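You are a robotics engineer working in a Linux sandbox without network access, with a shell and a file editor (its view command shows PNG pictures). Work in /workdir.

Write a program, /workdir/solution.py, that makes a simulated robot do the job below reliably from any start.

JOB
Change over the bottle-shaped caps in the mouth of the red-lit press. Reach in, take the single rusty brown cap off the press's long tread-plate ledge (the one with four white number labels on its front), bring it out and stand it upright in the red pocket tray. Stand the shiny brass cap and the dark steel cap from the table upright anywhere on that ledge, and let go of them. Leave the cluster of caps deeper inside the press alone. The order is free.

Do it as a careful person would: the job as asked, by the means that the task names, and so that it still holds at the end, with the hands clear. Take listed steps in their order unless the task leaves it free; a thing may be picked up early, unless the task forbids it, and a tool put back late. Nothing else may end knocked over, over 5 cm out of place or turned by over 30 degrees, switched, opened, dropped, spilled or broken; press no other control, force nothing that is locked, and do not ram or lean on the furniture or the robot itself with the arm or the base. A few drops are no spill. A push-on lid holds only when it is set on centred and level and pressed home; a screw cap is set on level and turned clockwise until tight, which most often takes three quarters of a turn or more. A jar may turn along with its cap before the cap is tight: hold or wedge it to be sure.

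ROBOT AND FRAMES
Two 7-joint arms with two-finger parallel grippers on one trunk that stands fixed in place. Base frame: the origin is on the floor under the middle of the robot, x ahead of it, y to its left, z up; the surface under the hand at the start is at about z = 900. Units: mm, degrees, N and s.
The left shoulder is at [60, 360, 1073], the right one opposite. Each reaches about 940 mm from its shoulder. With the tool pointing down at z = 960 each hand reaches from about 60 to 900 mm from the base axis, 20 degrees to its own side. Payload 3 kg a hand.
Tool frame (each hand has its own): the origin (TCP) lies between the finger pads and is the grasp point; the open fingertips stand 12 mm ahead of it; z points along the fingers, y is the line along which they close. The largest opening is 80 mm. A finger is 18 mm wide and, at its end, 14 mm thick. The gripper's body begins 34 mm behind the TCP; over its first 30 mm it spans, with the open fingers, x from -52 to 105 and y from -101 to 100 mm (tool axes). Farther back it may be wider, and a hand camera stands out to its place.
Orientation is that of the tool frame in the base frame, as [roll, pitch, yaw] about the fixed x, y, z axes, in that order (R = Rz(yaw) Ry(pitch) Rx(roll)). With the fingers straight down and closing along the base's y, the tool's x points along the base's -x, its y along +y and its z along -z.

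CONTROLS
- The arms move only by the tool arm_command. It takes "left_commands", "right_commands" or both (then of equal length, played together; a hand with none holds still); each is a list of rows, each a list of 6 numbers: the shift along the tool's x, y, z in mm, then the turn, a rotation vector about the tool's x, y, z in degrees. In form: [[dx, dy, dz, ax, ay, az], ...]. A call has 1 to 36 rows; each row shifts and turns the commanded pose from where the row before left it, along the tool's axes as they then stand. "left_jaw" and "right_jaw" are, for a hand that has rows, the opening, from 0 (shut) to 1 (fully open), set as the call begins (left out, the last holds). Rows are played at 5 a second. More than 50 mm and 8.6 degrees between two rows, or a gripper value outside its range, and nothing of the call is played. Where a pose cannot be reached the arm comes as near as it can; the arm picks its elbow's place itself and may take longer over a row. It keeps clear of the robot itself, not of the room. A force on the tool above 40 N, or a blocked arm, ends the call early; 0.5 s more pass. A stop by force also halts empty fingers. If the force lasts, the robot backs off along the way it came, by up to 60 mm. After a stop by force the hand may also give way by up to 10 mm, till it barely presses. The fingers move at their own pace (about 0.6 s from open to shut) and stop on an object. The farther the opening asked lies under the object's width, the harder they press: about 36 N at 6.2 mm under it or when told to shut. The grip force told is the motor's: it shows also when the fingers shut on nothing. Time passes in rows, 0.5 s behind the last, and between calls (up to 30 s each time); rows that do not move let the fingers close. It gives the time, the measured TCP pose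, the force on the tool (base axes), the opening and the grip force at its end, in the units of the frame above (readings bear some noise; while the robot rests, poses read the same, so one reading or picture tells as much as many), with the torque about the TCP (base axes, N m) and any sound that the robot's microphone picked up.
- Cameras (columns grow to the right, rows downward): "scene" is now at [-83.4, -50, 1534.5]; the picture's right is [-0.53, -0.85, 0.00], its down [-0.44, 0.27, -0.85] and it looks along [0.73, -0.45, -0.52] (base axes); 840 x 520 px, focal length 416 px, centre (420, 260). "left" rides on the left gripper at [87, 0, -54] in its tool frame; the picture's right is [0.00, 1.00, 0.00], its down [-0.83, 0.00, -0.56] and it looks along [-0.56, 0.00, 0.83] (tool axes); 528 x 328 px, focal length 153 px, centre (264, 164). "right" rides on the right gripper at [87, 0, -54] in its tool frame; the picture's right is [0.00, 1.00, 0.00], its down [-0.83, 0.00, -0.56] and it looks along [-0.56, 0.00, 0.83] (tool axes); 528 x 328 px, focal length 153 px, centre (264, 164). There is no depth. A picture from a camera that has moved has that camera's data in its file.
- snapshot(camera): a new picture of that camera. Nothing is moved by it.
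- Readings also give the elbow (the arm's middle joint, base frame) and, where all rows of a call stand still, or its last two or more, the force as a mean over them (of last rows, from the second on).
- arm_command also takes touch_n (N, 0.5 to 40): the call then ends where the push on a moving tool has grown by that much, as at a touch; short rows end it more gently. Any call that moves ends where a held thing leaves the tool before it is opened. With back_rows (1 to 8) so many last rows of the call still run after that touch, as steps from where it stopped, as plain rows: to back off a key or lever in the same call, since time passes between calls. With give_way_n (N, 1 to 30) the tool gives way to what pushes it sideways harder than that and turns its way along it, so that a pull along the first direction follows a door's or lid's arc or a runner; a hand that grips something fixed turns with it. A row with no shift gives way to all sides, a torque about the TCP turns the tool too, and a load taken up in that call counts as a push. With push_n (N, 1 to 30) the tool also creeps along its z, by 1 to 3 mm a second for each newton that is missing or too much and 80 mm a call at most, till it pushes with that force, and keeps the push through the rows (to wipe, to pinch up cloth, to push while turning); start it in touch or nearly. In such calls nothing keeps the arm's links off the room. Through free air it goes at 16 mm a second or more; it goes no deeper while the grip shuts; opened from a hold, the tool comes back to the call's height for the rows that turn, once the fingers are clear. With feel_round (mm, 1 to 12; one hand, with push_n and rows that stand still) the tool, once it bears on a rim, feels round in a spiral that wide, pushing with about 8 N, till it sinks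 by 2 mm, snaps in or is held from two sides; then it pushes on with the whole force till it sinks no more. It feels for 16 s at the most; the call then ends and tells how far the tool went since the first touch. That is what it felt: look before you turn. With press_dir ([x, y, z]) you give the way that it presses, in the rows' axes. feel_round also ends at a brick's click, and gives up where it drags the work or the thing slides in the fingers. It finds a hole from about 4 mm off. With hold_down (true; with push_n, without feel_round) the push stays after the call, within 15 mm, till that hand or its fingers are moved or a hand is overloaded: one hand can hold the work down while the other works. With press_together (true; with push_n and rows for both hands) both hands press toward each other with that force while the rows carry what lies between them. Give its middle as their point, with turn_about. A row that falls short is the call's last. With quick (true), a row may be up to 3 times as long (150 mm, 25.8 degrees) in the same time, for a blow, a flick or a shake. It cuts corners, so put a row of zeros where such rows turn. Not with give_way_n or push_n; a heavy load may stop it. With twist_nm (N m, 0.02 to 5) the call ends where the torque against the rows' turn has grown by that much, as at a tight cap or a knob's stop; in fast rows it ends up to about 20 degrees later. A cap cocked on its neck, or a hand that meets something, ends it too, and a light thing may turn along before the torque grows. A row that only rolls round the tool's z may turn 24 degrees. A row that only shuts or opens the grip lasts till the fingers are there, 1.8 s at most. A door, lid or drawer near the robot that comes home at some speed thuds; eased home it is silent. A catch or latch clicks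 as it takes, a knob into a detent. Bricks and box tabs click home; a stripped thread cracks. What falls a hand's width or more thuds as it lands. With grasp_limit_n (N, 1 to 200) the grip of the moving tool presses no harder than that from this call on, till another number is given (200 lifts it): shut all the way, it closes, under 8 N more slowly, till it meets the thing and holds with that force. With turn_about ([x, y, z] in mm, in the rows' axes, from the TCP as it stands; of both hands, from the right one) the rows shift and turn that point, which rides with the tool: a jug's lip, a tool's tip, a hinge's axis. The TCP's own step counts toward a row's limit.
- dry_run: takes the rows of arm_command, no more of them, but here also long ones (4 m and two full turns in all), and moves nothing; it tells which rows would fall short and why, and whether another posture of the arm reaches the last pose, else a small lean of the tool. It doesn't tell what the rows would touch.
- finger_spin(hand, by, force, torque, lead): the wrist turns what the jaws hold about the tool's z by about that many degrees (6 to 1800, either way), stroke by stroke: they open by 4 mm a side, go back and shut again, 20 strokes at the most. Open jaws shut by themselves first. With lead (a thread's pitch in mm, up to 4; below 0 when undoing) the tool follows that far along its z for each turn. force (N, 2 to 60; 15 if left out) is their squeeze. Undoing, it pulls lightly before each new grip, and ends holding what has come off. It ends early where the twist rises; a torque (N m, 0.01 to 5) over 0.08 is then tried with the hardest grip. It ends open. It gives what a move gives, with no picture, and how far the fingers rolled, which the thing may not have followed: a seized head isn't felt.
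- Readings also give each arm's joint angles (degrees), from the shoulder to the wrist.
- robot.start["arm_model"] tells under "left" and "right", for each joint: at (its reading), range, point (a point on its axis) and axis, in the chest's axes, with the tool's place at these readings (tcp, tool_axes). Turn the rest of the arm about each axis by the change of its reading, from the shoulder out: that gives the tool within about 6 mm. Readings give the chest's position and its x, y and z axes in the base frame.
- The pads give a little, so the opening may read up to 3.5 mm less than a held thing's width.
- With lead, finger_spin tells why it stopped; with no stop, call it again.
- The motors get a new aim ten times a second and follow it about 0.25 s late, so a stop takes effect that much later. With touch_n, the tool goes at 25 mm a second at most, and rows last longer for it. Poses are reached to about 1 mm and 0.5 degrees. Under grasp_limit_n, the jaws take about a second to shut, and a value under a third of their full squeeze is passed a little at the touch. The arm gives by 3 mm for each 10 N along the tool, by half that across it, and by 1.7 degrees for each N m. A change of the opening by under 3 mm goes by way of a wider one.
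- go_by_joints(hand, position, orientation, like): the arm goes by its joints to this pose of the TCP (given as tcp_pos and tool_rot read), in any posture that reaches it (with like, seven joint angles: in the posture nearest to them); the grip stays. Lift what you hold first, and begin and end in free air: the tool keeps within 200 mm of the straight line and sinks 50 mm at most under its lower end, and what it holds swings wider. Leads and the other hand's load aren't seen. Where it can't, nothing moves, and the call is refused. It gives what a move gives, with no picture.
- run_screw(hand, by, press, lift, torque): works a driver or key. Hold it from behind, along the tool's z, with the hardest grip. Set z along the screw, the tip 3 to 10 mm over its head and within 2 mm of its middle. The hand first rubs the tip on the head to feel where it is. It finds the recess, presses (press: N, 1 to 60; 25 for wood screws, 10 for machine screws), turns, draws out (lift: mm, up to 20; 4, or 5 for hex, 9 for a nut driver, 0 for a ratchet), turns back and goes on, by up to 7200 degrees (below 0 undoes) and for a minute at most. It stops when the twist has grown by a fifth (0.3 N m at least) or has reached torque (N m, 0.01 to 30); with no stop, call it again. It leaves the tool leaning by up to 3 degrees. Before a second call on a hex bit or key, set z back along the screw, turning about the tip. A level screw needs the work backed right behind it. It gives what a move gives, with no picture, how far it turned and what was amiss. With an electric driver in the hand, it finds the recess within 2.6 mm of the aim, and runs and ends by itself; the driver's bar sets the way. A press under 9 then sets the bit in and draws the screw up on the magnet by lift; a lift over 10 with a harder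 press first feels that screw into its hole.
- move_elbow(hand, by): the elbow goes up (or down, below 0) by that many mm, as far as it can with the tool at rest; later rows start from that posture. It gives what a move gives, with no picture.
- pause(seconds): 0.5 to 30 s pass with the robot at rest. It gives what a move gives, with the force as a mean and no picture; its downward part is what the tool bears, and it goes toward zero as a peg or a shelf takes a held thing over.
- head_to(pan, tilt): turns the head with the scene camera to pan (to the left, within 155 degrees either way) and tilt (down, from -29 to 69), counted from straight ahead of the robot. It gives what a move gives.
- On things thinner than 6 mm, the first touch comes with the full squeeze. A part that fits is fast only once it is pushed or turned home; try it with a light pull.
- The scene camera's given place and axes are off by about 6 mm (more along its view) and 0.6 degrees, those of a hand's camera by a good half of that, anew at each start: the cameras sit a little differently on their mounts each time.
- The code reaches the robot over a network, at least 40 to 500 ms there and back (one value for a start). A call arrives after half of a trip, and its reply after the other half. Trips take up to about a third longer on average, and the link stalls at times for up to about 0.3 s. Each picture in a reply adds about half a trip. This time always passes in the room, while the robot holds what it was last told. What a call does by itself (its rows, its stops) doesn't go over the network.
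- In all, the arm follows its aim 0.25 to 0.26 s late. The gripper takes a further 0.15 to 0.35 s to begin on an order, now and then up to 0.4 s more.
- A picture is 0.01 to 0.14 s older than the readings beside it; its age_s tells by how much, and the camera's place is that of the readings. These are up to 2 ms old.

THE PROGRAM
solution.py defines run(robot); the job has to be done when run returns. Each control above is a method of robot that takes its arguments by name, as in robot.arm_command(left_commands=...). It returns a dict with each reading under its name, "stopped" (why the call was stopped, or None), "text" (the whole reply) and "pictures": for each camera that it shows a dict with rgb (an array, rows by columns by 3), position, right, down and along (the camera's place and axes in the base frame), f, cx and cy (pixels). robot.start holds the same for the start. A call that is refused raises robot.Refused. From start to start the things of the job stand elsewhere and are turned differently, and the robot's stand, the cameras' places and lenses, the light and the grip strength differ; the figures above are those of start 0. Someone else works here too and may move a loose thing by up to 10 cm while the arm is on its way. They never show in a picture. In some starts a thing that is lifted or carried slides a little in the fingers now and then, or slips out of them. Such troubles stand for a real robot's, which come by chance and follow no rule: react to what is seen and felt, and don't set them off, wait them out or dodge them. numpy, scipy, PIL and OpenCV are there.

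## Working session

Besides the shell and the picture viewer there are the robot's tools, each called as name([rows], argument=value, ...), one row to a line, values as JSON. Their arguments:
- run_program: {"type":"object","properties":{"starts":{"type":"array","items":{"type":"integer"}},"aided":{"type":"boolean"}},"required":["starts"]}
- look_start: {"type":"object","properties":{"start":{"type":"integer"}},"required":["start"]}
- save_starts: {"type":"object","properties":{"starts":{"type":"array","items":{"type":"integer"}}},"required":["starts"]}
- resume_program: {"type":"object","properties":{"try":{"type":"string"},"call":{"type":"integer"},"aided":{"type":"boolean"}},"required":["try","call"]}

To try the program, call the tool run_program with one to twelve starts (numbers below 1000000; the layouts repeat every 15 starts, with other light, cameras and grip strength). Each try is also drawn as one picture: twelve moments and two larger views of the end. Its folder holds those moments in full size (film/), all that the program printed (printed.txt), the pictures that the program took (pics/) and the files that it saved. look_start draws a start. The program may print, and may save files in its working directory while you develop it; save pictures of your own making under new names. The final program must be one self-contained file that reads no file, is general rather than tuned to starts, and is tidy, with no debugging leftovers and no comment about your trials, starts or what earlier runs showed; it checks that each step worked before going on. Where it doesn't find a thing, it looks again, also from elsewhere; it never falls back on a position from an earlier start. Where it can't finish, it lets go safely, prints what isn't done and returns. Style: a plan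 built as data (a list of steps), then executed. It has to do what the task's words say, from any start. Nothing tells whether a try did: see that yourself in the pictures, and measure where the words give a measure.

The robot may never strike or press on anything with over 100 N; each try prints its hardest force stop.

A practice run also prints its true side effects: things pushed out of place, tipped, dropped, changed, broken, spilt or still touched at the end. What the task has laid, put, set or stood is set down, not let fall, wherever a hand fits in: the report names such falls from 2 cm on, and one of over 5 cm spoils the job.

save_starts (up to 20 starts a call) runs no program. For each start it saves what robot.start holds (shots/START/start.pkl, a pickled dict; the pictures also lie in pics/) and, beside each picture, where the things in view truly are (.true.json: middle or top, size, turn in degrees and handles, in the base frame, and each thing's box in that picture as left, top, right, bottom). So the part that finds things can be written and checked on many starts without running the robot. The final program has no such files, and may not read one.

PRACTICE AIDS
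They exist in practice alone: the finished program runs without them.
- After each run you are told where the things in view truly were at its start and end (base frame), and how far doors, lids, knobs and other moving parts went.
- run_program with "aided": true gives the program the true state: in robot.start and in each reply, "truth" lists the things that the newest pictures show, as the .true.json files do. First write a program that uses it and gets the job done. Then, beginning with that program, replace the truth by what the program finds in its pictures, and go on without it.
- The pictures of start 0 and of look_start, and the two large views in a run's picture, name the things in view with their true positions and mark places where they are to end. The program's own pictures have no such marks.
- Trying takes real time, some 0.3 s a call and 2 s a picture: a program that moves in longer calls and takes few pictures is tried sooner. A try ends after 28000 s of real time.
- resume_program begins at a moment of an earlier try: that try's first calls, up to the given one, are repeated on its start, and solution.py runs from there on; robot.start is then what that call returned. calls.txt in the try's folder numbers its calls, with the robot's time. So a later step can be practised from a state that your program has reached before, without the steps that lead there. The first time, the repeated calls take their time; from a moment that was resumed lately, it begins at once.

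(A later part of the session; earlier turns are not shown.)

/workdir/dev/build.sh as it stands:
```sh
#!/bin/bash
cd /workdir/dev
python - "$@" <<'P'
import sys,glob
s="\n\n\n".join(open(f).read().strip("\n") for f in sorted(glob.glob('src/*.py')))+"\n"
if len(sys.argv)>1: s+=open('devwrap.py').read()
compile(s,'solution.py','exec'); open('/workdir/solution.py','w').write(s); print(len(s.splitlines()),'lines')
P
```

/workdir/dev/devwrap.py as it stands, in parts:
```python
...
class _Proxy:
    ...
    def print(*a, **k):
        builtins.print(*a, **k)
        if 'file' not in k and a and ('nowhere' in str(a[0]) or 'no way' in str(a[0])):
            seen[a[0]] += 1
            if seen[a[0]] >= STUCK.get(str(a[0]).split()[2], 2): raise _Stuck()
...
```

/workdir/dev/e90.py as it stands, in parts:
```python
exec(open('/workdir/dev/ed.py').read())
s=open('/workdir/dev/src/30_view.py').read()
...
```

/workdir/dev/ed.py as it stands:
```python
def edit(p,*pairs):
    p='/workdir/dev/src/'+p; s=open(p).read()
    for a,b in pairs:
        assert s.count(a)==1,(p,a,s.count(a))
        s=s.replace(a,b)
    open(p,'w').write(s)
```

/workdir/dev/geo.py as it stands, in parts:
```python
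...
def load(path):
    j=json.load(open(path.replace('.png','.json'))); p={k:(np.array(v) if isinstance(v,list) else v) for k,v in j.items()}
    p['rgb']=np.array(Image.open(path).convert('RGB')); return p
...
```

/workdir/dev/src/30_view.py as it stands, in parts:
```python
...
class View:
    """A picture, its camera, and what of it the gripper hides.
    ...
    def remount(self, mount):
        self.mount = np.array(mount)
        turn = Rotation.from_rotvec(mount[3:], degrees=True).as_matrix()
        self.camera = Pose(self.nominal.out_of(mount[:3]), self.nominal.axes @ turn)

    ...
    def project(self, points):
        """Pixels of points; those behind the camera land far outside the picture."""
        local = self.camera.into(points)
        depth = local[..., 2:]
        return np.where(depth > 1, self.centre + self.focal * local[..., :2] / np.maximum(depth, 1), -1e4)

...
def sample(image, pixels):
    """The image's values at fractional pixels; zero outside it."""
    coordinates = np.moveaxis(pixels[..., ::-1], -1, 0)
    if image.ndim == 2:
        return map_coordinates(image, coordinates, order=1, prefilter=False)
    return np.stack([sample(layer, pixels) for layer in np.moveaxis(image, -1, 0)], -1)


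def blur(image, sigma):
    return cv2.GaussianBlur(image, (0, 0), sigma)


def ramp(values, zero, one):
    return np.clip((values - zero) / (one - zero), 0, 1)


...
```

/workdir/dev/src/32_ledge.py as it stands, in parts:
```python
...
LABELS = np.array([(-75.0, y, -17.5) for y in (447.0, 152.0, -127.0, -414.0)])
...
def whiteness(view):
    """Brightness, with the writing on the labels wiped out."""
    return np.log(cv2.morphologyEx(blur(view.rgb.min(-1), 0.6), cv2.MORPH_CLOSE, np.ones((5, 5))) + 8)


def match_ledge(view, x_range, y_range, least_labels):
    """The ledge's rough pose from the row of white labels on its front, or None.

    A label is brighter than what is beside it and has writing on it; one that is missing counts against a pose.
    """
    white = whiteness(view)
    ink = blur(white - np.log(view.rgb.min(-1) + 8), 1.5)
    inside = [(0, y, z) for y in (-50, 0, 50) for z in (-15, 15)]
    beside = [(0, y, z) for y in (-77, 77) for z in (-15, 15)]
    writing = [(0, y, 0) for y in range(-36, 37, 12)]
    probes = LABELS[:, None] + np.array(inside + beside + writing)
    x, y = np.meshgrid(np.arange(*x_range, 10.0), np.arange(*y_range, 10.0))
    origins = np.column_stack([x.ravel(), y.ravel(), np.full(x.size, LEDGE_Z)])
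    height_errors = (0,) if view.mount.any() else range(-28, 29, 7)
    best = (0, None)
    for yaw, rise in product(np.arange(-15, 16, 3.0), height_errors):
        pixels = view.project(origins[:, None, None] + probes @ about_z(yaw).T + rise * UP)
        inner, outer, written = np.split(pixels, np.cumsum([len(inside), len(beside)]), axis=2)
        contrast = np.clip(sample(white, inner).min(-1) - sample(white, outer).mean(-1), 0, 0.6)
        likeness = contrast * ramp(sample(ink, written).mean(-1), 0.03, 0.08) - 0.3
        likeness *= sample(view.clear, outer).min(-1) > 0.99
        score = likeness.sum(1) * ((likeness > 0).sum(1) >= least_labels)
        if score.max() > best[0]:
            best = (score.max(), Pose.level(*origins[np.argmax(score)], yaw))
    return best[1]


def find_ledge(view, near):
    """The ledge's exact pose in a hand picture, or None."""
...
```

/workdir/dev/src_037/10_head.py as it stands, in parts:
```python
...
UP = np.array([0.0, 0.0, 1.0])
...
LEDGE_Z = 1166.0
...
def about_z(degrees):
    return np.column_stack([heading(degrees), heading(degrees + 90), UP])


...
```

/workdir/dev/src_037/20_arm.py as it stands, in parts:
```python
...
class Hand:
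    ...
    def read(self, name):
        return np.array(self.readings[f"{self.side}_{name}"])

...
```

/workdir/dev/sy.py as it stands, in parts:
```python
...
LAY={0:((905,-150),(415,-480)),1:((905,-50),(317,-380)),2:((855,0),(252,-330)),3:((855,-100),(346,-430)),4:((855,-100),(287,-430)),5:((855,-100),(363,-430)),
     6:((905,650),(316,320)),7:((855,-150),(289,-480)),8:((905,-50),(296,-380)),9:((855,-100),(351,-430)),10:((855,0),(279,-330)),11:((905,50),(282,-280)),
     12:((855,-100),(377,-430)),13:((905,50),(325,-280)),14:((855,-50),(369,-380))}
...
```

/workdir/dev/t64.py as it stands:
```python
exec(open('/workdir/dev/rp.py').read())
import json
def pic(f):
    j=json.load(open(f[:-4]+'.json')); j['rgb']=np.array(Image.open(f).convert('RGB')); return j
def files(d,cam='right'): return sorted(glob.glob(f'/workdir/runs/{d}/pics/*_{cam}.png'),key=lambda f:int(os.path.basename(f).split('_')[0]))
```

View /tmp/a.png

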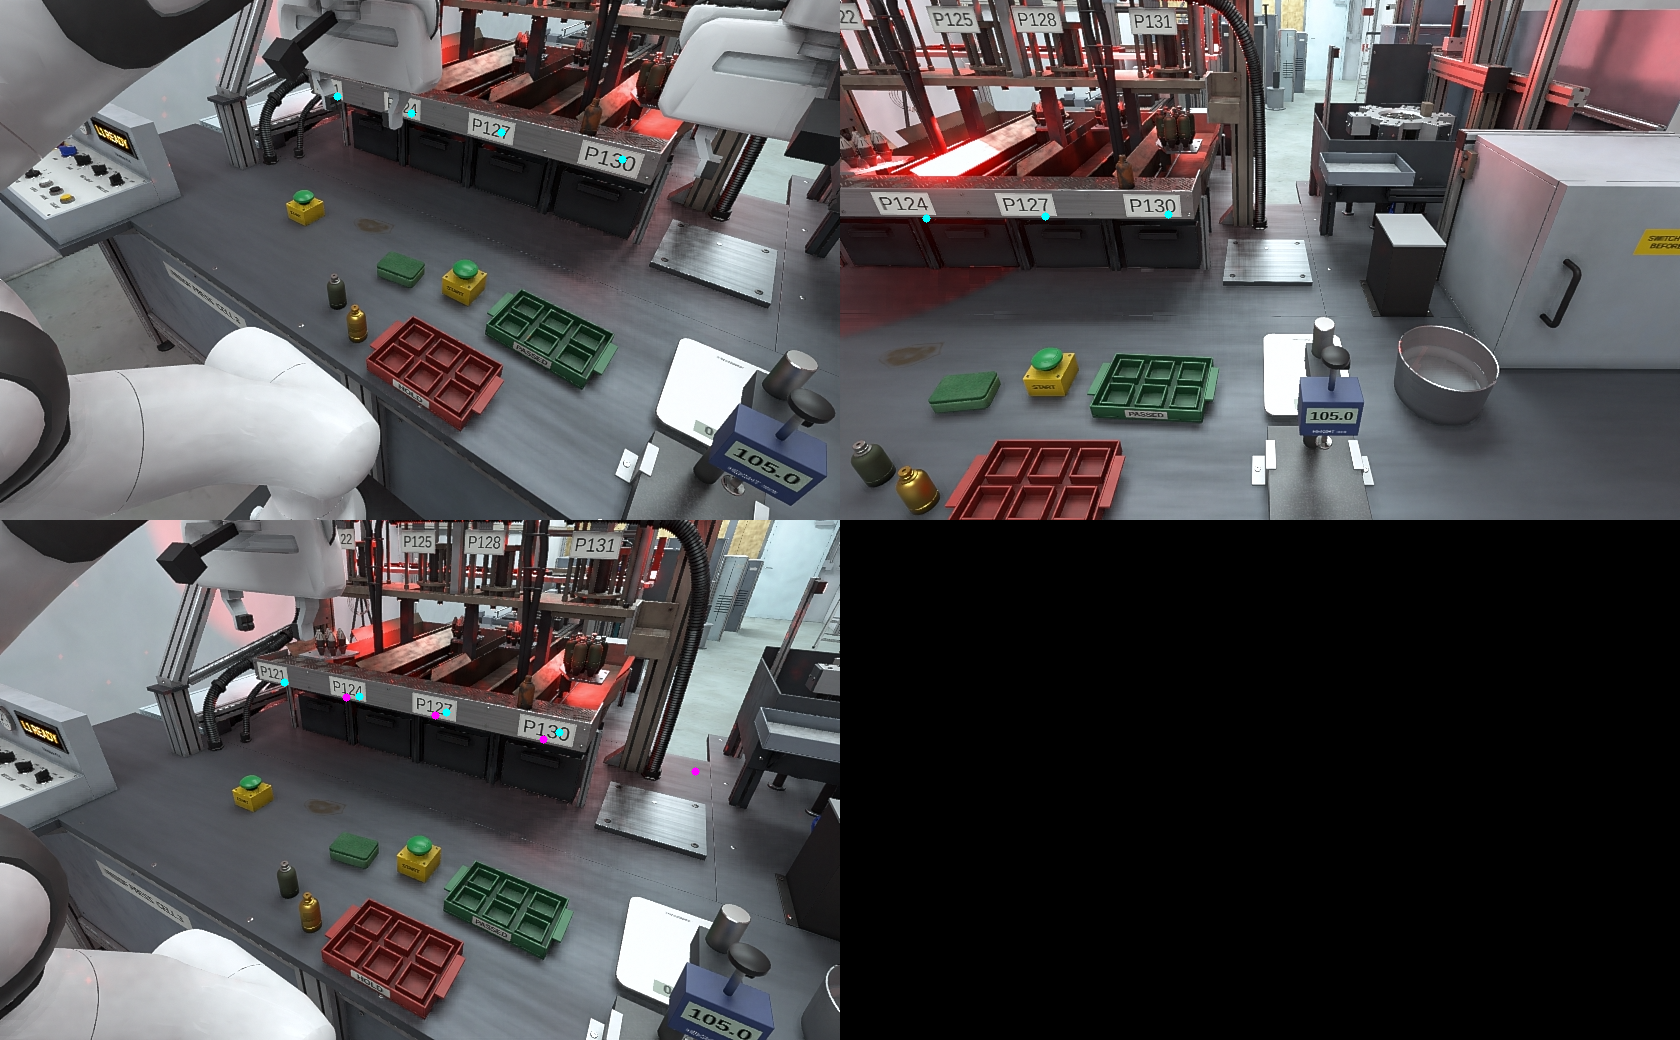

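```bash
cd /workdir/dev; cat > t88.py <<'E'
exec(open('/workdir/dev/t64.py').read())
exec(open('/workdir/dev/sy.py').read())
from multiprocessing import Pool
def table(view,x_range,y_range):
    white = whiteness(view)
    ink = blur(white - np.log(view.rgb.min(-1) + 8), 1.5)
    inside = [(0, y, z) for y in (-50, 0, 50) for z in (-15, 15)]
    beside = [(0, y, z) for y in (-77, 77) for z in (-15, 15)]
    writing = [(0, y, 0) for y in range(-36, 37, 12)]
    probes = LABELS[:, None] + np.array(inside + beside + writing)
    x, y = np.meshgrid(np.arange(*x_range, 10.0), np.arange(*y_range, 10.0))
    origins = np.column_stack([x.ravel(), y.ravel(), np.full(x.size, LEDGE_Z)])
    best=(-9,)
    for yaw, rise in product(np.arange(-15, 16, 3.0), range(-28,29,7)):
        pixels = view.project(origins[:, None, None] + probes @ about_z(yaw).T + rise * UP)
        inner, outer, written = np.split(pixels, np.cumsum([len(inside), len(beside)]), axis=2)
        contrast = np.clip(sample(white, inner).min(-1) - sample(white, outer).mean(-1), 0, 0.6)
        K=sample(ink, written).mean(-1)
        likeness = contrast * ramp(K, 0.03, 0.08) - 0.3
        likeness *= sample(view.clear, outer).min(-1) > 0.99
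        score = likeness.min(1); k=np.argmax(score+0.01*likeness.sum(1))
        if score[k]>best[0]: best=(round(score[k],2),contrast[k],K[k],yaw,rise)
    return best
def one(a):
    d,seed=a; rng=np.random.default_rng(seed); lay=int(d[9:])%15
    sc=sorted(glob.glob(f'/workdir/runs/{d}/pics/*_scene.png')); want=rng.normal(size=6)*np.array([4,4,8,.4,.4,.4])*2
    v=View(pic(sc[-1])); v.remount(want); (x,y),_=LAY[lay]
    return d,lay,[table(v,(x-120,x+120),(y+s-100,y+s+100)) for s in (0,-287,287)]
if __name__=='__main__':
    ds=[os.path.basename(p) for p in sorted(glob.glob('/workdir/runs/0[23]*_start4*')) if os.path.basename(p)[:3] in('026','027','035','037')]
    for d,l,T in Pool(2).imap(one,[(d,i) for i,d in enumerate(ds)]): print(d,l,*T[0],'|',*(T[1] if T[1][0]>-0.05 else [T[1][0]]),'|',*(T[2] if T[2][0]>0 else [T[2][0]]),flush=True)
E
time OMP_NUM_THREADS=1 python t88.py | sed 's/00000000000004//'
```

```text
026_start400 10 0.29 [0.6  0.6  0.59 0.6 ] [0.35 0.45 0.43 0.58] 0.0 -7 | -0.13 | -0.1
026_start401 11 0.26 [0.6  0.59 0.56 0.59] [0.24 0.22 0.23 0.24] -3.0 -7 | -0.3 | -0.0
026_start402 12 0.3 [0.6 0.6 0.6 0.6] [0.32 0.32 0.28 0.33] -3.0 -14 | -0.27 | -0.3
026_start403 13 0.26 [0.6  0.56 0.56 0.58] [0.13 0.18 0.17 0.2 ] 0.0 7 | -0.22 | -0.0
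026_start404 14 0.29 [0.6  0.6  0.59 0.6 ] [0.51 0.58 0.52 0.56] 0.0 -7 | -0.3 | -0.22
026_start405 0 0.3 [0.6 0.6 0.6 0.6] [0.15 0.19 0.15 0.17] -3.0 14 | -0.25 | -0.24
026_start406 1 0.3 [0.6 0.6 0.6 0.6] [0.44 0.55 0.48 0.59] -3.0 14 | -0.28 | -0.23
026_start407 2 0.26 [0.6  0.58 0.56 0.56] [0.22 0.25 0.23 0.26] 3.0 -7 | -0.25 | -0.0
026_start408 3 0.23 [0.58 0.53 0.57 0.58] [0.24 0.23 0.19 0.22] 0.0 21 | -0.21 | -0.13
026_start409 4 0.23 [0.6  0.53 0.58 0.6 ] [0.42 0.5  0.32 0.48] 0.0 21 | -0.28 | -0.0
026_start410 5 0.29 [0.59 0.59 0.59 0.6 ] [0.35 0.46 0.39 0.51] 0.0 28 | -0.09 | -0.0
026_start411 6 -0.03 [0.27 0.38 0.6  0.57] [0.25 0.62 0.5  0.5 ] 0.0 -28 | -0.3 | -0.3
027_start412 7 0.28 [0.6  0.58 0.6  0.58] [0.23 0.22 0.15 0.23] 0.0 -7 | -0.25 | -0.3
027_start413 8 0.27 [0.6  0.57 0.57 0.58] [0.52 0.48 0.5  0.66] 0.0 21 | -0.28 | -0.0
027_start414 9 0.29 [0.6  0.59 0.59 0.6 ] [0.14 0.2  0.18 0.18] 0.0 -7 | -0.21 | -0.28
027_start415 10 0.27 [0.6  0.57 0.58 0.58] [0.42 0.53 0.47 0.6 ] 0.0 7 | -0.27 | -0.0
027_start416 11 0.26 [0.6  0.58 0.56 0.59] [0.44 0.36 0.27 0.39] 0.0 14 | -0.23 | -0.23
027_start417 12 0.29 [0.6  0.59 0.59 0.6 ] [0.41 0.38 0.3  0.41] 0.0 7 | -0.0 [0.41 0.58 0.5  0.  ] [0.07 0.39 0.46 0.15] -6.0 0 | -0.3
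027_start418 13 0.27 [0.6  0.58 0.58 0.57] [0.23 0.22 0.19 0.18] -3.0 -7 | -0.3 | -0.0
027_start419 14 0.28 [0.6  0.58 0.6  0.6 ] [0.27 0.32 0.23 0.28] 3.0 -14 | -0.3 | -0.25
027_start420 0 0.26 [0.6  0.6  0.56 0.57] [0.22 0.22 0.14 0.17] 3.0 -28 | -0.3 | -0.0
027_start421 1 -0.03 [0.27 0.36 0.49 0.53] [0.37 0.35 0.25 0.26] 3.0 28 | -0.29 | -0.0
027_start422 2 0.26 [0.6  0.56 0.59 0.6 ] [0.22 0.24 0.21 0.24] 3.0 21 | -0.2 | -0.28
027_start423 3 0.25 [0.58 0.55 0.59 0.6 ] [0.33 0.21 0.19 0.16] 0.0 -28 | -0.3 | -0.0
035_start424 4 0.28 [0.6  0.58 0.6  0.6 ] [0.18 0.18 0.17 0.2 ] 0.0 7 | -0.28 | -0.2
035_start425 5 0.24 [0.54 0.56 0.59 0.56] [0.25 0.28 0.24 0.29] -3.0 -28 | -0.28 | -0.0
035_start426 6 0.27 [0.57 0.6  0.6  0.6 ] [0.39 0.4  0.35 0.54] 0.0 28 | -0.1 | -0.3
035_start427 7 0.16 [0.46 0.57 0.56 0.6 ] [0.34 0.29 0.25 0.26] 0.0 -28 | -0.29 | -0.0
035_start428 8 0.24 [0.6  0.54 0.56 0.56] [0.28 0.24 0.18 0.22] 0.0 7 | -0.3 | -0.0
035_start429 9 0.29 [0.6  0.59 0.6  0.6 ] [0.42 0.37 0.3  0.37] 0.0 -7 | 0.0 [0.58 0.59 0.6  0.52] [0.35 0.31 0.32 0.11] -3.0 -7 | -0.25
035_start430 10 0.27 [0.6  0.58 0.57 0.58] [0.36 0.42 0.38 0.38] -3.0 28 | -0.27 | -0.0
035_start431 11 0.26 [0.6  0.57 0.56 0.6 ] [0.26 0.35 0.28 0.39] 0.0 -7 | -0.23 | -0.0
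035_start432 12 0.24 [0.6  0.59 0.54 0.6 ] [0.51 0.42 0.39 0.43] 3.0 7 | -0.3 | -0.0
035_start433 13 0.18 [0.48 0.54 0.49 0.6 ] [0.17 0.25 0.21 0.23] -3.0 7 | -0.22 | -0.0
035_start434 14 0.27 [0.6  0.59 0.57 0.57] [0.46 0.56 0.49 0.63] 0.0 -28 | -0.16 | -0.0
035_start435 0 0.29 [0.6  0.6  0.59 0.6 ] [0.3  0.27 0.23 0.23] 0.0 -14 | -0.3 | 0.0
037_start436 1 0.27 [0.6  0.57 0.58 0.58] [0.27 0.28 0.23 0.32] 0.0 7 | -0.3 | -0.22
037_start437 2 0.27 [0.6  0.57 0.57 0.59] [0.17 0.23 0.21 0.29] 0.0 21 | -0.16 | -0.3
037_start438 3 0.3 [0.6 0.6 0.6 0.6] [0.21 0.25 0.22 0.25] 0.0 7 | -0.13 | -0.0
037_start439 4 0.29 [0.6  0.6  0.59 0.6 ] [0.28 0.28 0.22 0.24] 0.0 -7 | -0.3 | -0.0
037_start440 5 0.28 [0.58 0.6  0.6  0.58] [0.18 0.21 0.19 0.26] 3.0 21 | -0.25 | -0.25
037_start441 6 0.1 [0.4  0.6  0.57 0.44] [0.22 0.24 0.27 0.22] 0.0 21 | 0.02 [0.41 0.32 0.37 0.57] [0.25 0.21 0.37 0.12] 0.0 0 | -0.3
037_start442 7 0.26 [0.58 0.56 0.56 0.6 ] [0.35 0.38 0.3  0.27] 3.0 21 | -0.28 | -0.0
037_start443 8 -0.0 [0.43 0.56 0.57 0.3 ] [0.22 0.2  0.19 0.2 ] -3.0 0 | -0.3 | 0.0
037_start444 9 0.27 [0.6  0.57 0.58 0.6 ] [0.24 0.41 0.35 0.4 ] 0.0 14 | -0.11 | -0.0
037_start445 10 0.27 [0.57 0.58 0.57 0.6 ] [0.43 0.45 0.38 0.52] 0.0 28 | -0.3 | -0.3
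037_start446 11 0.27 [0.6  0.57 0.57 0.58] [0.17 0.19 0.17 0.19] 0.0 -14 | -0.27 | -0.0
037_start447 12 0.16 [0.46 0.56 0.56 0.46] [0.24 0.18 0.16 0.16] 0.0 7 | -0.28 | -0.0
real	0m18.950s
user	0m37.041s
sys	0m0.215s
```

```bash
cd /workdir/dev; python - <<'E'
exec(open('/workdir/dev/ed.py').read())
edit('32_ledge.py',("((likeness > 0).sum(1) >= least_labels)","((likeness > 0.07).sum(1) >= least_labels)"))
E
cat > t89.py <<'E'
exec(open('/workdir/dev/t64.py').read())
exec(open('/workdir/dev/sy.py').read())
from multiprocessing import Pool
CAL={r[0]:r for r in pickle.load(open('/tmp/cal.pkl','rb'))}
def one(d):
    lay=int(d.split('start')[1])%15; L=np.array(LAY[lay][0])
    sc=sorted(glob.glob(f'/workdir/runs/{d}/pics/*_scene.png')); ledge=None
    for s in sc[::-1]: ledge=ledge or match_ledge(View(pic(s)),(650,1150),(-900,1100),4)
    hand='-'
    if d in CAL and ledge:
        F=files(d,'left' if lay==6 else 'right'); m=CAL[d][3] if d!='037_start447' else np.array([-2.7,-.7,-11.3,-.1,.24,-.26])
        h=find_ledge(View(pic(F[5]),80.,m),ledge); hand=h and ((h.origin[:2]-L).round(1),round(h.yaw,1))
    return d,lay,len(sc),ledge and (ledge.origin[:2]-L).round(),hand
if __name__=='__main__':
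    al=[os.path.basename(p) for p in sorted(glob.glob('/workdir/runs/0*_start*'))]
    ds=[d for d in al if (d[:3] in('026','027','035','037') or int(d.split('start')[1])%15==6) and glob.glob(f'/workdir/runs/{d}/pics/*_scene.png')]
    for o in Pool(2).imap(one,ds): print(*o,flush=True)
E
time OMP_NUM_THREADS=1 python t89.py | sed 's/np.float64//; s/array//'
```

```text
011_start36 6 4 [35. 20.] -
013_start111 6 1 None -
013_start36 6 4 [35. 20.] -
014_start126 6 1 [-15.   0.] -
019_start141 6 1 [25.  0.] -
020_start141 6 1 [25.  0.] -
020_start156 6 2 [ 5. 10.] -
021_start141 6 1 [25.  0.] -
022_start141 6 1 [25.  0.] -
023_start141 6 1 [25.  0.] -
026_start400 10 2 [ 15. -10.] (([-0.3,  1.2]), (0.0))
026_start401 11 1 [5. 0.] (([-0.2,  1.5]), (0.4))
026_start402 12 1 [  5. -10.] (([-2.4, -0.3]), (0.3))
026_start403 13 1 [5. 0.] (([-0.6, -0.4]), (0.2))
026_start404 14 2 [25.  0.] (([-2. , -0.9]), (0.2))
026_start405 0 2 [5. 0.] (([-0.7, -0.2]), (0.3))
026_start406 1 2 [5. 0.] (([-1.8,  0.9]), (0.3))
026_start407 2 1 [ 15. -10.] (([1.3, 0.3]), (0.0))
026_start408 3 2 [-5.  0.] (([-0.1,  0.3]), (-0.1))
026_start409 4 1 [ 15. -10.] (([-1.9, -0.2]), (0.3))
026_start410 5 1 [ 25. -20.] (([-2.7,  0.1]), (0.4))
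026_start411 6 1 [25. 20.] (([-3.9, -0.1]), (0.5))
027_start412 7 2 [15.  0.] (([-0.1, -0.3]), (-0.1))
027_start413 8 1 [5. 0.] (([-0.6,  1.2]), (-0.1))
027_start414 9 2 [  5. -10.] (([-1.3,  0.9]), (0.2))
027_start415 10 1 [-5.  0.] (([-2. ,  0.5]), (0.3))
027_start416 11 2 [5. 0.] (([-1.2,  0.1]), (0.1))
027_start417 12 2 [ 15. -20.] (([-1. , -0.7]), (0.1))
027_start418 13 1 [ -5. -10.] (([-2.5, -0.1]), (0.7))
027_start419 14 2 [  5. -10.] (([-4.2, -0.6]), (0.6))
027_start420 0 1 [5. 0.] (([1.2, 0.5]), (-0.3))
027_start421 1 1 [ 5. 10.] (([-0.5, -0.2]), (0.1))
027_start422 2 2 [15.  0.] (([-1.3,  1. ]), (0.3))
027_start423 3 1 [5. 0.] (([-0.6, -0.9]), (0.1))
035_start424 4 2 [ 5. 10.] (([0.1, 1.8]), (-0.1))
035_start425 5 1 [ 25. -10.] (([-0.6,  1.6]), (0.2))
035_start426 6 1 [-15. -10.] (([-2.2,  1. ]), (0.4))
035_start427 7 1 [-5.  0.] (([-2.1, -1.1]), (0.5))
035_start428 8 1 [ -5. -10.] (([3.3, 0.1]), (-0.2))
035_start429 9 2 [ -5. -10.] (([-2.2,  1.3]), (0.5))
035_start430 10 1 [15.  0.] (([-0.9,  0.4]), (-0.0))
035_start431 11 1 [15.  0.] (([-3.3, -0.7]), (0.4))
035_start432 12 1 [  5. -10.] (([-2.1,  1.8]), (0.5))
035_start433 13 1 [15. 10.] (([-0.7,  0.5]), (0.1))
035_start434 14 1 [25.  0.] (([-0.1,  1.1]), (0.1))
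035_start435 0 1 [ 15. -20.] (([-1. ,  0.5]), (0.4))
037_start436 1 2 [  5. -10.] (([-0.2,  0.5]), (0.4))
037_start437 2 2 [15.  0.] (([ 1.3, -0.7]), (-0.0))
037_start438 3 1 [  5. -10.] (([-2. , -0.4]), (0.2))
037_start439 4 1 [5. 0.] (([1.4, 0. ]), (-0.1))
037_start440 5 2 [ 15. -10.] (([-1.6,  0.1]), (0.3))
037_start441 6 3 [-5. 10.] (([-2.6, -0.4]), (0.3))
037_start442 7 1 [15.  0.] (([-1.3, -1. ]), (0.5))
037_start443 8 1 [  5. -10.] (([0.4, 2.1]), (-0.1))
037_start444 9 1 [ 15. -10.] (([-2.2, -0.8]), (0.2))
037_start445 10 2 [15.  0.] (([-0.1, -0.1]), (0.0))
037_start446 11 1 [-5. 20.] (([3. , 0.5]), (-0.8))
037_start447 12 1 [  5. -10.] (([0.6, 0.5]), (-0.2))
real	3m2.530s
user	5m37.828s
sys	0m18.727s
```

```bash
cd /workdir/dev; ./build.sh && awk 'length>120' ../solution.py; rm -rf src_039; cp -r src src_039; cp ../solution.py solution_039.py; diff solution_037.py solution_039.py | grep -c '^[<>]'
```

```text
1891 lines
89
```

run_program(starts=[448,449,450,451,452,453,454,455,456,457,458,459])

```text
start 448: the program ran to its end; ended at 211 s after 102 calls; force stops 0; side effects: none; picture: runs/039_start448/film.png
truly, at the start (base frame, mm): rusty cap middle [867.0, -273.0, 1205.0], turned -105.0 degrees; pocket tray middle [325.0, -280.0, 915.0], turned -90.0 degrees; brass master cap middle [289.0, -107.0, 939.0], turned 159.0 degrees; tread plate ledge top [905.0, 50.0, 1166.0], turned -90.0 degrees; stock steel cap middle [335.0, 203.0, 939.0], turned -154.0 degrees; left start button middle [535.0, 305.0, 962.0], slid to -0.0 (shut 0.0, open 4.0)
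truly, at the end (base frame, mm): rusty cap middle [357.0, -342.0, 945.0], turned 90.0 degrees; pocket tray middle [325.0, -280.0, 915.0], turned -90.0 degrees; brass master cap middle [872.0, -47.0, 1205.0], turned -121.0 degrees; tread plate ledge top [905.0, 50.0, 1166.0], turned -90.0 degrees; stock steel cap middle [873.0, -198.0, 1205.0], turned -154.0 degrees; right start button middle [535.0, -205.0, 962.0], slid to -0.0 (shut 0.0, open 4.0); pocket tray middle [523.0, -410.0, 915.0], turned -93.0 degrees; gauge plunger middle [295.0, -690.0, 1152.0], slid to -0.0 (shut 0.0, open 32.0); scouring sponge middle [505.0, -60.0, 916.0]
truly, parts that move: left start button slides from 0 (shut) to 4 (open) mm: -0 at the start, -0 to -0 on the way, -0 at the end; gauge plunger slides from 0 (shut) to 32 (open) mm: -0 at the start, -0 to -0 on the way, -0 at the end; right start button slides from 0 (shut) to 4 (open) mm: -0 at the start, -0 to -0 on the way, -0 at the end; parts scale tare button slides from 0 (shut) to 2 (open) mm: -0 at the start, -0 to -0 on the way, -0 at the end; right pin carriage slides from 0 (shut) to 485 (open) mm: 215 at the start, 215 to 215 on the way, 215 at the end
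All three caps stand in their places.

start 449: the program ran to its end; ended at 194 s after 101 calls; force stops 0; side effects: none; picture: runs/039_start449/film.png
truly, at the start (base frame, mm): rusty cap middle [875.0, -361.0, 1205.0], turned 91.0 degrees; pocket tray middle [369.0, -380.0, 915.0], turned -90.0 degrees; brass master cap middle [368.0, -216.0, 939.0], turned -4.0 degrees; tread plate ledge top [855.0, -50.0, 1166.0], turned -90.0 degrees; stock steel cap middle [385.0, -87.0, 939.0], turned 51.0 degrees; right start button middle [485.0, -305.0, 962.0], slid to -0.0 (shut 0.0, open 4.0)
truly, at the end (base frame, mm): rusty cap middle [337.0, -443.0, 945.0], turned -59.0 degrees; pocket tray middle [369.0, -380.0, 915.0], turned -90.0 degrees; brass master cap middle [826.0, -148.0, 1205.0], turned 76.0 degrees; tread plate ledge top [855.0, -50.0, 1166.0], turned -90.0 degrees; stock steel cap middle [824.0, -298.0, 1205.0], turned 80.0 degrees; right start button middle [485.0, -305.0, 962.0], slid to -0.0 (shut 0.0, open 4.0); pocket tray middle [567.0, -510.0, 915.0], turned -93.0 degrees; scouring sponge middle [549.0, -160.0, 916.0]
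truly, parts that move: right start button slides from 0 (shut) to 4 (open) mm: -0 at the start, -0 to -0 on the way, -0 at the end; parts scale tare button slides from 0 (shut) to 2 (open) mm: -0 at the start, -0 to -0 on the way, -0 at the end; right pin carriage slides from 0 (shut) to 485 (open) mm: 215 at the start, 215 to 215 on the way, 215 at the end; left start button slides from 0 (shut) to 4 (open) mm: -0 at the start, -0 to -0 on the way, -0 at the end
All three caps stand in their places.

start 450: the program ran to its end; ended at 220 s after 104 calls; force stops 0; side effects: none; picture: runs/039_start450/film.png
truly, at the start (base frame, mm): rusty cap middle [953.0, -471.0, 1205.0], turned -89.0 degrees; pocket tray middle [415.0, -480.0, 915.0], turned -90.0 degrees; brass master cap middle [376.0, -324.0, 939.0], turned 42.0 degrees; tread plate ledge top [905.0, -150.0, 1166.0], turned -90.0 degrees; stock steel cap middle [418.0, -185.0, 939.0], turned 136.0 degrees
truly, at the end (base frame, mm): rusty cap middle [384.0, -544.0, 945.0], turned 117.0 degrees; pocket tray middle [415.0, -480.0, 915.0], turned -90.0 degrees; brass master cap middle [875.0, -199.0, 1205.0], turned 143.0 degrees; tread plate ledge top [905.0, -150.0, 1166.0], turned -90.0 degrees; stock steel cap middle [874.0, -349.0, 1205.0], turned -164.0 degrees; right start button middle [535.0, -405.0, 962.0], slid to -0.0 (shut 0.0, open 4.0); scouring sponge middle [595.0, -260.0, 916.0]; pocket tray middle [613.0, -610.0, 915.0], turned -93.0 degrees
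truly, parts that move: right start button slides from 0 (shut) to 4 (open) mm: -0 at the start, -0 to -0 on the way, -0 at the end; gauge plunger slides from 0 (shut) to 32 (open) mm: -0 at the start, -0 to -0 on the way, -0 at the end; parts scale tare button slides from 0 (shut) to 2 (open) mm: -0 at the start, -0 to -0 on the way, -0 at the end; right pin carriage slides from 0 (shut) to 485 (open) mm: 215 at the start, 215 to 215 on the way, 215 at the end; right press ram slides from 0 (shut) to 92 (open) mm: 0.1 at the start, 0.1 to 0.1 on the way, 0.1 at the end; left start button slides from 0 (shut) to 4 (open) mm: -0 at the start, -0 to -0 on the way, -0 at the end
All three caps stand in their places.

start 451: the program ran to its end; ended at 195 s after 104 calls; force stops 0; side effects: none; picture: runs/039_start451/film.png
truly, at the start (base frame, mm): rusty cap middle [892.0, -364.0, 1205.0], turned -46.0 degrees; pocket tray middle [317.0, -380.0, 915.0], turned -90.0 degrees; brass master cap middle [322.0, -202.0, 939.0], turned 148.0 degrees; tread plate ledge top [905.0, -50.0, 1166.0], turned -90.0 degrees; stock steel cap middle [347.0, 22.0, 939.0], turned 49.0 degrees
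truly, at the end (base frame, mm): rusty cap middle [349.0, -443.0, 945.0], turned 168.0 degrees; pocket tray middle [317.0, -380.0, 915.0], turned -90.0 degrees; brass master cap middle [874.0, -150.0, 1205.0], turned -122.0 degrees; tread plate ledge top [905.0, -50.0, 1166.0], turned -90.0 degrees; stock steel cap middle [875.0, -299.0, 1205.0], turned 59.0 degrees; right start button middle [535.0, -305.0, 962.0], slid to -0.0 (shut 0.0, open 4.0); pocket tray middle [515.0, -510.0, 915.0], turned -93.0 degrees; scouring sponge middle [497.0, -160.0, 916.0]
truly, parts that move: gauge plunger slides from 0 (shut) to 32 (open) mm: -0 at the start, -0 to -0 on the way, -0 at the end; right start button slides from 0 (shut) to 4 (open) mm: -0 at the start, -0 to -0 on the way, -0 at the end; parts scale tare button slides from 0 (shut) to 2 (open) mm: -0 at the start, -0 to -0 on the way, -0 at the end; right pin carriage slides from 0 (shut) to 485 (open) mm: 215 at the start, 215 to 215 on the way, 215 at the end; left start button slides from 0 (shut) to 4 (open) mm: -0 at the start, -0 to -0 on the way, -0 at the end
All three caps stand in their places.

start 452: the program ran to its end; ended at 856 s after 474 calls; force stops 0; side effects: none; picture: runs/039_start452/film.png
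truly, at the start (base frame, mm): rusty cap middle [817.0, -343.0, 1205.0], turned -140.0 degrees; pocket tray middle [252.0, -330.0, 915.0], turned -90.0 degrees; brass master cap middle [268.0, -116.0, 939.0], turned 3.0 degrees; tread plate ledge top [855.0, 0.0, 1166.0], turned -90.0 degrees; stock steel cap middle [288.0, 16.0, 939.0], turned 164.0 degrees
truly, at the end (base frame, mm): rusty cap middle [284.0, -393.0, 945.0], turned -86.0 degrees; pocket tray middle [252.0, -330.0, 915.0], turned -90.0 degrees; brass master cap middle [822.0, -100.0, 1205.0], turned 25.0 degrees; tread plate ledge top [855.0, 0.0, 1166.0], turned -90.0 degrees; stock steel cap middle [824.0, -247.0, 1205.0], turned 142.0 degrees; right start button middle [485.0, -255.0, 962.0], slid to -0.0 (shut 0.0, open 4.0); pocket tray middle [450.0, -460.0, 915.0], turned -93.0 degrees; scouring sponge middle [443.0, -108.0, 916.0]
truly, parts that move: right start button slides from 0 (shut) to 4 (open) mm: -0 at the start, -0 to -0 on the way, -0 at the end; parts scale tare button slides from 0 (shut) to 2 (open) mm: -0 at the start, -0 to -0 on the way, -0 at the end; right pin carriage slides from 0 (shut) to 485 (open) mm: 215 at the start, 215 to 215 on the way, 215 at the end; gauge plunger slides from 0 (shut) to 32 (open) mm: -0 at the start, -0 to -0 on the way, -0 at the end; left start button slides from 0 (shut) to 4 (open) mm: -0 at the start, -0 to -0 on the way, -0 at the end; left pin carriage slides from 0 (shut) to 485 (open) mm: 0 at the start, 0 to 0 on the way, 0 at the end
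stand the rusty cap in the tray: the fingers are empty
stand the rusty cap in the tray: the fingers are empty
stand the steel cap on the ledge: the fingers are empty
stand the steel cap on the ledge: the fingers are empty
stand the steel cap on the ledge: the fingers are empty
stand the steel cap on the ledge: the fingers are empty
stand the brass cap on the ledge: stopped in row 12 (right hand): the held thing left the tool; the commanded pose is now the measured one
stand the brass cap on the ledge: the fingers are empty
stand the brass cap on the ledge: the fingers are empty
stand the brass cap on the ledge: the fingers are empty
stand the brass cap on the ledge: the fingers are empty
stand the brass cap on the ledge: the fingers are empty
stand the brass cap on the ledge: the fingers are empty
stand the brass cap on the ledge: the fingers are empty
All three caps stand in their places.

start 453: the program ran to its end; ended at 200 s after 103 calls; force stops 0; side effects: none; picture: runs/039_start453/film.png
truly, at the start (base frame, mm): rusty cap middle [880.0, -410.0, 1205.0], turned -14.0 degrees; pocket tray middle [346.0, -430.0, 915.0], turned -90.0 degrees; brass master cap middle [311.0, -165.0, 939.0], turned -63.0 degrees; tread plate ledge top [855.0, -100.0, 1166.0], turned -90.0 degrees; stock steel cap middle [354.0, -22.0, 939.0], turned -49.0 degrees; right start button middle [485.0, -355.0, 962.0], slid to -0.0 (shut 0.0, open 4.0)
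truly, at the end (base frame, mm): rusty cap middle [377.0, -491.0, 945.0], turned -154.0 degrees; pocket tray middle [346.0, -430.0, 915.0], turned -90.0 degrees; brass master cap middle [823.0, -201.0, 1205.0], turned -3.0 degrees; tread plate ledge top [855.0, -100.0, 1166.0], turned -90.0 degrees; stock steel cap middle [823.0, -351.0, 1205.0], turned -30.0 degrees; right start button middle [485.0, -355.0, 962.0], slid to -0.0 (shut 0.0, open 4.0); scouring sponge middle [526.0, -210.0, 916.0]; pocket tray middle [544.0, -560.0, 915.0], turned -93.0 degrees
truly, parts that move: right start button slides from 0 (shut) to 4 (open) mm: -0 at the start, -0 to -0 on the way, -0 at the end; parts scale tare button slides from 0 (shut) to 2 (open) mm: -0 at the start, -0 to -0 on the way, -0 at the end; right pin carriage slides from 0 (shut) to 485 (open) mm: 215 at the start, 215 to 215 on the way, 215 at the end; right press ram slides from 0 (shut) to 92 (open) mm: 0.1 at the start, 0.1 to 0.1 on the way, 0.1 at the end; left start button slides from 0 (shut) to 4 (open) mm: -0 at the start, -0 to -0 on the way, -0 at the end
All three caps stand in their places.

start 454: the program ran to its end; ended at 230 s after 101 calls; force stops 0; side effects: none; picture: runs/039_start454/film.png
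truly, at the start (base frame, mm): rusty cap middle [895.0, -418.0, 1205.0], turned -116.0 degrees; pocket tray middle [287.0, -430.0, 915.0], turned -90.0 degrees; brass master cap middle [283.0, -273.0, 939.0], turned -45.0 degrees; tread plate ledge top [855.0, -100.0, 1166.0], turned -90.0 degrees; stock steel cap middle [320.0, -11.0, 939.0], turned -152.0 degrees; right start button middle [485.0, -355.0, 962.0], slid to -0.0 (shut 0.0, open 4.0)
truly, at the end (base frame, mm): rusty cap middle [319.0, -493.0, 945.0], turned 89.0 degrees; pocket tray middle [287.0, -430.0, 915.0], turned -90.0 degrees; brass master cap middle [822.0, -150.0, 1205.0], turned 55.0 degrees; tread plate ledge top [855.0, -100.0, 1166.0], turned -90.0 degrees; stock steel cap middle [825.0, -349.0, 1205.0], turned -133.0 degrees; right start button middle [485.0, -355.0, 962.0], slid to -0.0 (shut 0.0, open 4.0); scouring sponge middle [467.0, -210.0, 916.0]; pocket tray middle [485.0, -560.0, 915.0], turned -93.0 degrees
truly, parts that move: right start button slides from 0 (shut) to 4 (open) mm: -0 at the start, -0 to -0 on the way, -0 at the end; gauge plunger slides from 0 (shut) to 32 (open) mm: -0 at the start, -0 to -0 on the way, -0 at the end; parts scale tare button slides from 0 (shut) to 2 (open) mm: -0 at the start, -0 to -0 on the way, -0 at the end; right pin carriage slides from 0 (shut) to 485 (open) mm: 215 at the start, 215 to 215 on the way, 215 at the end; right press ram slides from 0 (shut) to 92 (open) mm: 0.1 at the start, 0.1 to 0.1 on the way, 0.1 at the end; left start button slides from 0 (shut) to 4 (open) mm: -0 at the start, -0 to -0 on the way, -0 at the end
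All three caps stand in their places.

start 455: the program ran to its end; ended at 203 s after 104 calls; force stops 0; side effects: none; picture: runs/039_start455/film.png
truly, at the start (base frame, mm): rusty cap middle [829.0, -411.0, 1205.0], turned 97.0 degrees; pocket tray middle [363.0, -430.0, 915.0], turned -90.0 degrees; brass master cap middle [365.0, -223.0, 939.0], turned 78.0 degrees; tread plate ledge top [855.0, -100.0, 1166.0], turned -90.0 degrees; stock steel cap middle [388.0, -112.0, 939.0], turned 34.0 degrees
truly, at the end (base frame, mm): rusty cap middle [394.0, -495.0, 945.0], turned -8.0 degrees; pocket tray middle [363.0, -430.0, 915.0], turned -90.0 degrees; brass master cap middle [828.0, -204.0, 1205.0], turned 158.0 degrees; tread plate ledge top [855.0, -100.0, 1166.0], turned -90.0 degrees; stock steel cap middle [828.0, -355.0, 1205.0], turned 73.0 degrees; right start button middle [485.0, -355.0, 962.0], slid to -0.0 (shut 0.0, open 4.0); scouring sponge middle [543.0, -210.0, 916.0]; pocket tray middle [561.0, -560.0, 915.0], turned -93.0 degrees
truly, parts that move: right start button slides from 0 (shut) to 4 (open) mm: -0 at the start, -0 to -0 on the way, -0 at the end; gauge plunger slides from 0 (shut) to 32 (open) mm: -0 at the start, -0 to -0 on the way, -0 at the end; parts scale tare button slides from 0 (shut) to 2 (open) mm: -0 at the start, -0 to -0 on the way, -0 at the end; right pin carriage slides from 0 (shut) to 485 (open) mm: 215 at the start, 215 to 215 on the way, 215 at the end; left start button slides from 0 (shut) to 4 (open) mm: -0 at the start, -0 to -0 on the way, -0 at the end
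All three caps stand in their places.

start 456: the program ran to its end; ended at 228 s after 106 calls; force stops 0; side effects: none; picture: runs/039_start456/film.png
truly, at the start (base frame, mm): rusty cap middle [905.0, 313.0, 1205.0], turned -112.0 degrees; pocket tray middle [316.0, 320.0, 915.0], turned -90.0 degrees; brass master cap middle [298.0, 488.0, 939.0], turned 33.0 degrees; tread plate ledge top [905.0, 650.0, 1166.0], turned -90.0 degrees; stock steel cap middle [339.0, 584.0, 939.0], turned -177.0 degrees; breaker box door middle [587.0, -722.0, 1102.0], turned to 0.0 degrees (shut 0.0, open 115.0); wash pan middle [515.0, -350.0, 948.0], turned -90.0 degrees
truly, at the end (base frame, mm): rusty cap middle [350.0, 257.0, 945.0], turned 59.0 degrees; pocket tray middle [316.0, 320.0, 915.0], turned -90.0 degrees; brass master cap middle [876.0, 524.0, 1205.0], turned 163.0 degrees; tread plate ledge top [905.0, 650.0, 1166.0], turned -90.0 degrees; stock steel cap middle [875.0, 375.0, 1205.0], turned -117.0 degrees; right start button middle [535.0, 395.0, 962.0], slid to -0.0 (shut 0.0, open 4.0); scouring sponge middle [496.0, 540.0, 916.0]; pocket tray middle [514.0, 190.0, 915.0], turned -93.0 degrees
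truly, parts that move: breaker box door turns from 0 (shut) to 115 (open) degrees: 0 at the start, 0 to 0 on the way, 0 at the end; right start button slides from 0 (shut) to 4 (open) mm: -0 at the start, -0 to -0 on the way, -0 at the end; gauge plunger slides from 0 (shut) to 32 (open) mm: -0 at the start, -0 to -0 on the way, -0 at the end; parts scale tare button slides from 0 (shut) to 2 (open) mm: -0 at the start, -0 to -0 on the way, -0 at the end; right pin carriage slides from 0 (shut) to 485 (open) mm: 215 at the start, 215 to 215 on the way, 215 at the end; right press ram slides from 0 (shut) to 92 (open) mm: 0.1 at the start, 0.1 to 0.1 on the way, 0.1 at the end; left start button slides from 0 (shut) to 4 (open) mm: -0 at the start, -0 to -0 on the way, -0 at the end
All three caps stand in their places.

start 457: the program ran to its end; ended at 186 s after 101 calls; force stops 0; side effects: none; picture: runs/039_start457/film.png
truly, at the start (base frame, mm): rusty cap middle [872.0, -483.0, 1205.0], turned -59.0 degrees; pocket tray middle [289.0, -480.0, 915.0], turned -90.0 degrees; brass master cap middle [290.0, -297.0, 939.0], turned 167.0 degrees; tread plate ledge top [855.0, -150.0, 1166.0], turned -90.0 degrees; stock steel cap middle [321.0, 18.0, 939.0], turned 143.0 degrees; right start button middle [485.0, -405.0, 962.0], slid to -0.0 (shut 0.0, open 4.0); left start button middle [485.0, 105.0, 962.0], slid to -0.0 (shut 0.0, open 4.0)
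truly, at the end (base frame, mm): rusty cap middle [320.0, -545.0, 945.0], turned 165.0 degrees; pocket tray middle [289.0, -480.0, 915.0], turned -90.0 degrees; brass master cap middle [824.0, -175.0, 1205.0], turned -93.0 degrees; tread plate ledge top [855.0, -150.0, 1166.0], turned -90.0 degrees; stock steel cap middle [825.0, -353.0, 1205.0], turned 152.0 degrees; right start button middle [485.0, -405.0, 962.0], slid to -0.0 (shut 0.0, open 4.0); scouring sponge middle [469.0, -260.0, 916.0]; pocket tray middle [487.0, -610.0, 915.0], turned -93.0 degrees
truly, parts that move: right start button slides from 0 (shut) to 4 (open) mm: -0 at the start, -0 to -0 on the way, -0 at the end; left start button slides from 0 (shut) to 4 (open) mm: -0 at the start, -0 to -0 on the way, -0 at the end; parts scale tare button slides from 0 (shut) to 2 (open) mm: -0 at the start, -0 to -0 on the way, -0 at the end; right pin carriage slides from 0 (shut) to 485 (open) mm: 215 at the start, 215 to 215 on the way, 215 at the end; right press ram slides from 0 (shut) to 92 (open) mm: 0.1 at the start, 0.1 to 0.1 on the way, 0.1 at the end
All three caps stand in their places.

start 458: the program ran to its end; ended at 231 s after 114 calls; force stops 0; side effects: none; picture: runs/039_start458/film.png
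truly, at the start (base frame, mm): rusty cap middle [917.0, -368.0, 1205.0], turned -128.0 degrees; pocket tray middle [296.0, -380.0, 915.0], turned -90.0 degrees; brass master cap middle [292.0, -161.0, 939.0], turned -10.0 degrees; tread plate ledge top [905.0, -50.0, 1166.0], turned -90.0 degrees; stock steel cap middle [329.0, 158.0, 939.0], turned -79.0 degrees; right start button middle [535.0, -305.0, 962.0], slid to -0.0 (shut 0.0, open 4.0)
truly, at the end (base frame, mm): rusty cap middle [328.0, -443.0, 945.0], turned 52.0 degrees; pocket tray middle [296.0, -380.0, 915.0], turned -90.0 degrees; brass master cap middle [877.0, -151.0, 1205.0], turned 72.0 degrees; tread plate ledge top [905.0, -50.0, 1166.0], turned -90.0 degrees; stock steel cap middle [877.0, -301.0, 1205.0], turned -78.0 degrees; right start button middle [535.0, -305.0, 962.0], slid to -0.0 (shut 0.0, open 4.0); pocket tray middle [494.0, -510.0, 915.0], turned -93.0 degrees; scouring sponge middle [476.0, -160.0, 916.0]
truly, parts that move: right start button slides from 0 (shut) to 4 (open) mm: -0 at the start, -0 to -0 on the way, -0 at the end; gauge plunger slides from 0 (shut) to 32 (open) mm: -0 at the start, -0 to -0 on the way, -0 at the end; parts scale tare button slides from 0 (shut) to 2 (open) mm: -0 at the start, -0 to -0 on the way, -0 at the end; right pin carriage slides from 0 (shut) to 485 (open) mm: 215 at the start, 215 to 215 on the way, 215 at the end; right press ram slides from 0 (shut) to 92 (open) mm: 0.1 at the start, 0.1 to 0.1 on the way, 0.1 at the end; left start button slides from 0 (shut) to 4 (open) mm: -0 at the start, -0 to -0 on the way, -0 at the end; inner right press ram slides from 0 (shut) to 92 (open) mm: 0.1 at the start, 0.1 to 0.1 on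 the way, 0.1 at the end
All three caps stand in their places.

start 459: the program ran to its end; ended at 233 s after 102 calls; force stops 0; side effects: none; picture: runs/039_start459/film.png
truly, at the start (base frame, mm): rusty cap middle [868.0, -413.0, 1205.0], turned 13.0 degrees; pocket tray middle [338.0, -424.0, 915.0], turned 65.0 degrees; brass master cap middle [342.0, -233.0, 939.0], turned -124.0 degrees; tread plate ledge top [855.0, -100.0, 1166.0], turned -90.0 degrees; stock steel cap middle [360.0, -116.0, 939.0], turned -139.0 degrees; right start button middle [485.0, -355.0, 962.0], slid to -0.0 (shut 0.0, open 4.0)
truly, at the end (base frame, mm): rusty cap middle [339.0, -495.0, 945.0], turned -108.0 degrees; pocket tray middle [338.0, -424.0, 915.0], turned 65.0 degrees; brass master cap middle [828.0, -199.0, 1205.0], turned -35.0 degrees; tread plate ledge top [855.0, -100.0, 1166.0], turned -90.0 degrees; stock steel cap middle [826.0, -351.0, 1205.0], turned -88.0 degrees; right start button middle [485.0, -355.0, 962.0], slid to -0.0 (shut 0.0, open 4.0); scouring sponge middle [531.0, -210.0, 916.0]; pocket tray middle [549.0, -560.0, 915.0], turned -93.0 degrees
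truly, parts that move: right start button slides from 0 (shut) to 4 (open) mm: -0 at the start, -0 to -0 on the way, -0 at the end; gauge plunger slides from 0 (shut) to 32 (open) mm: -0 at the start, -0 to -0 on the way, -0 at the end; parts scale tare button slides from 0 (shut) to 2 (open) mm: -0 at the start, -0 to -0 on the way, -0 at the end; right pin carriage slides from 0 (shut) to 485 (open) mm: 215 at the start, 215 to 215 on the way, 215 at the end; right press ram slides from 0 (shut) to 92 (open) mm: 0.1 at the start, 0.1 to 0.1 on the way, 0.1 at the end; left start button slides from 0 (shut) to 4 (open) mm: -0 at the start, -0 to -0 on the way, -0 at the end; inner right press ram slides from 0 (shut) to 92 (open) mm: 0.1 at the start, 0.1 to 0.1 on the way, 0.1 at the end
All three caps stand in their places.
```

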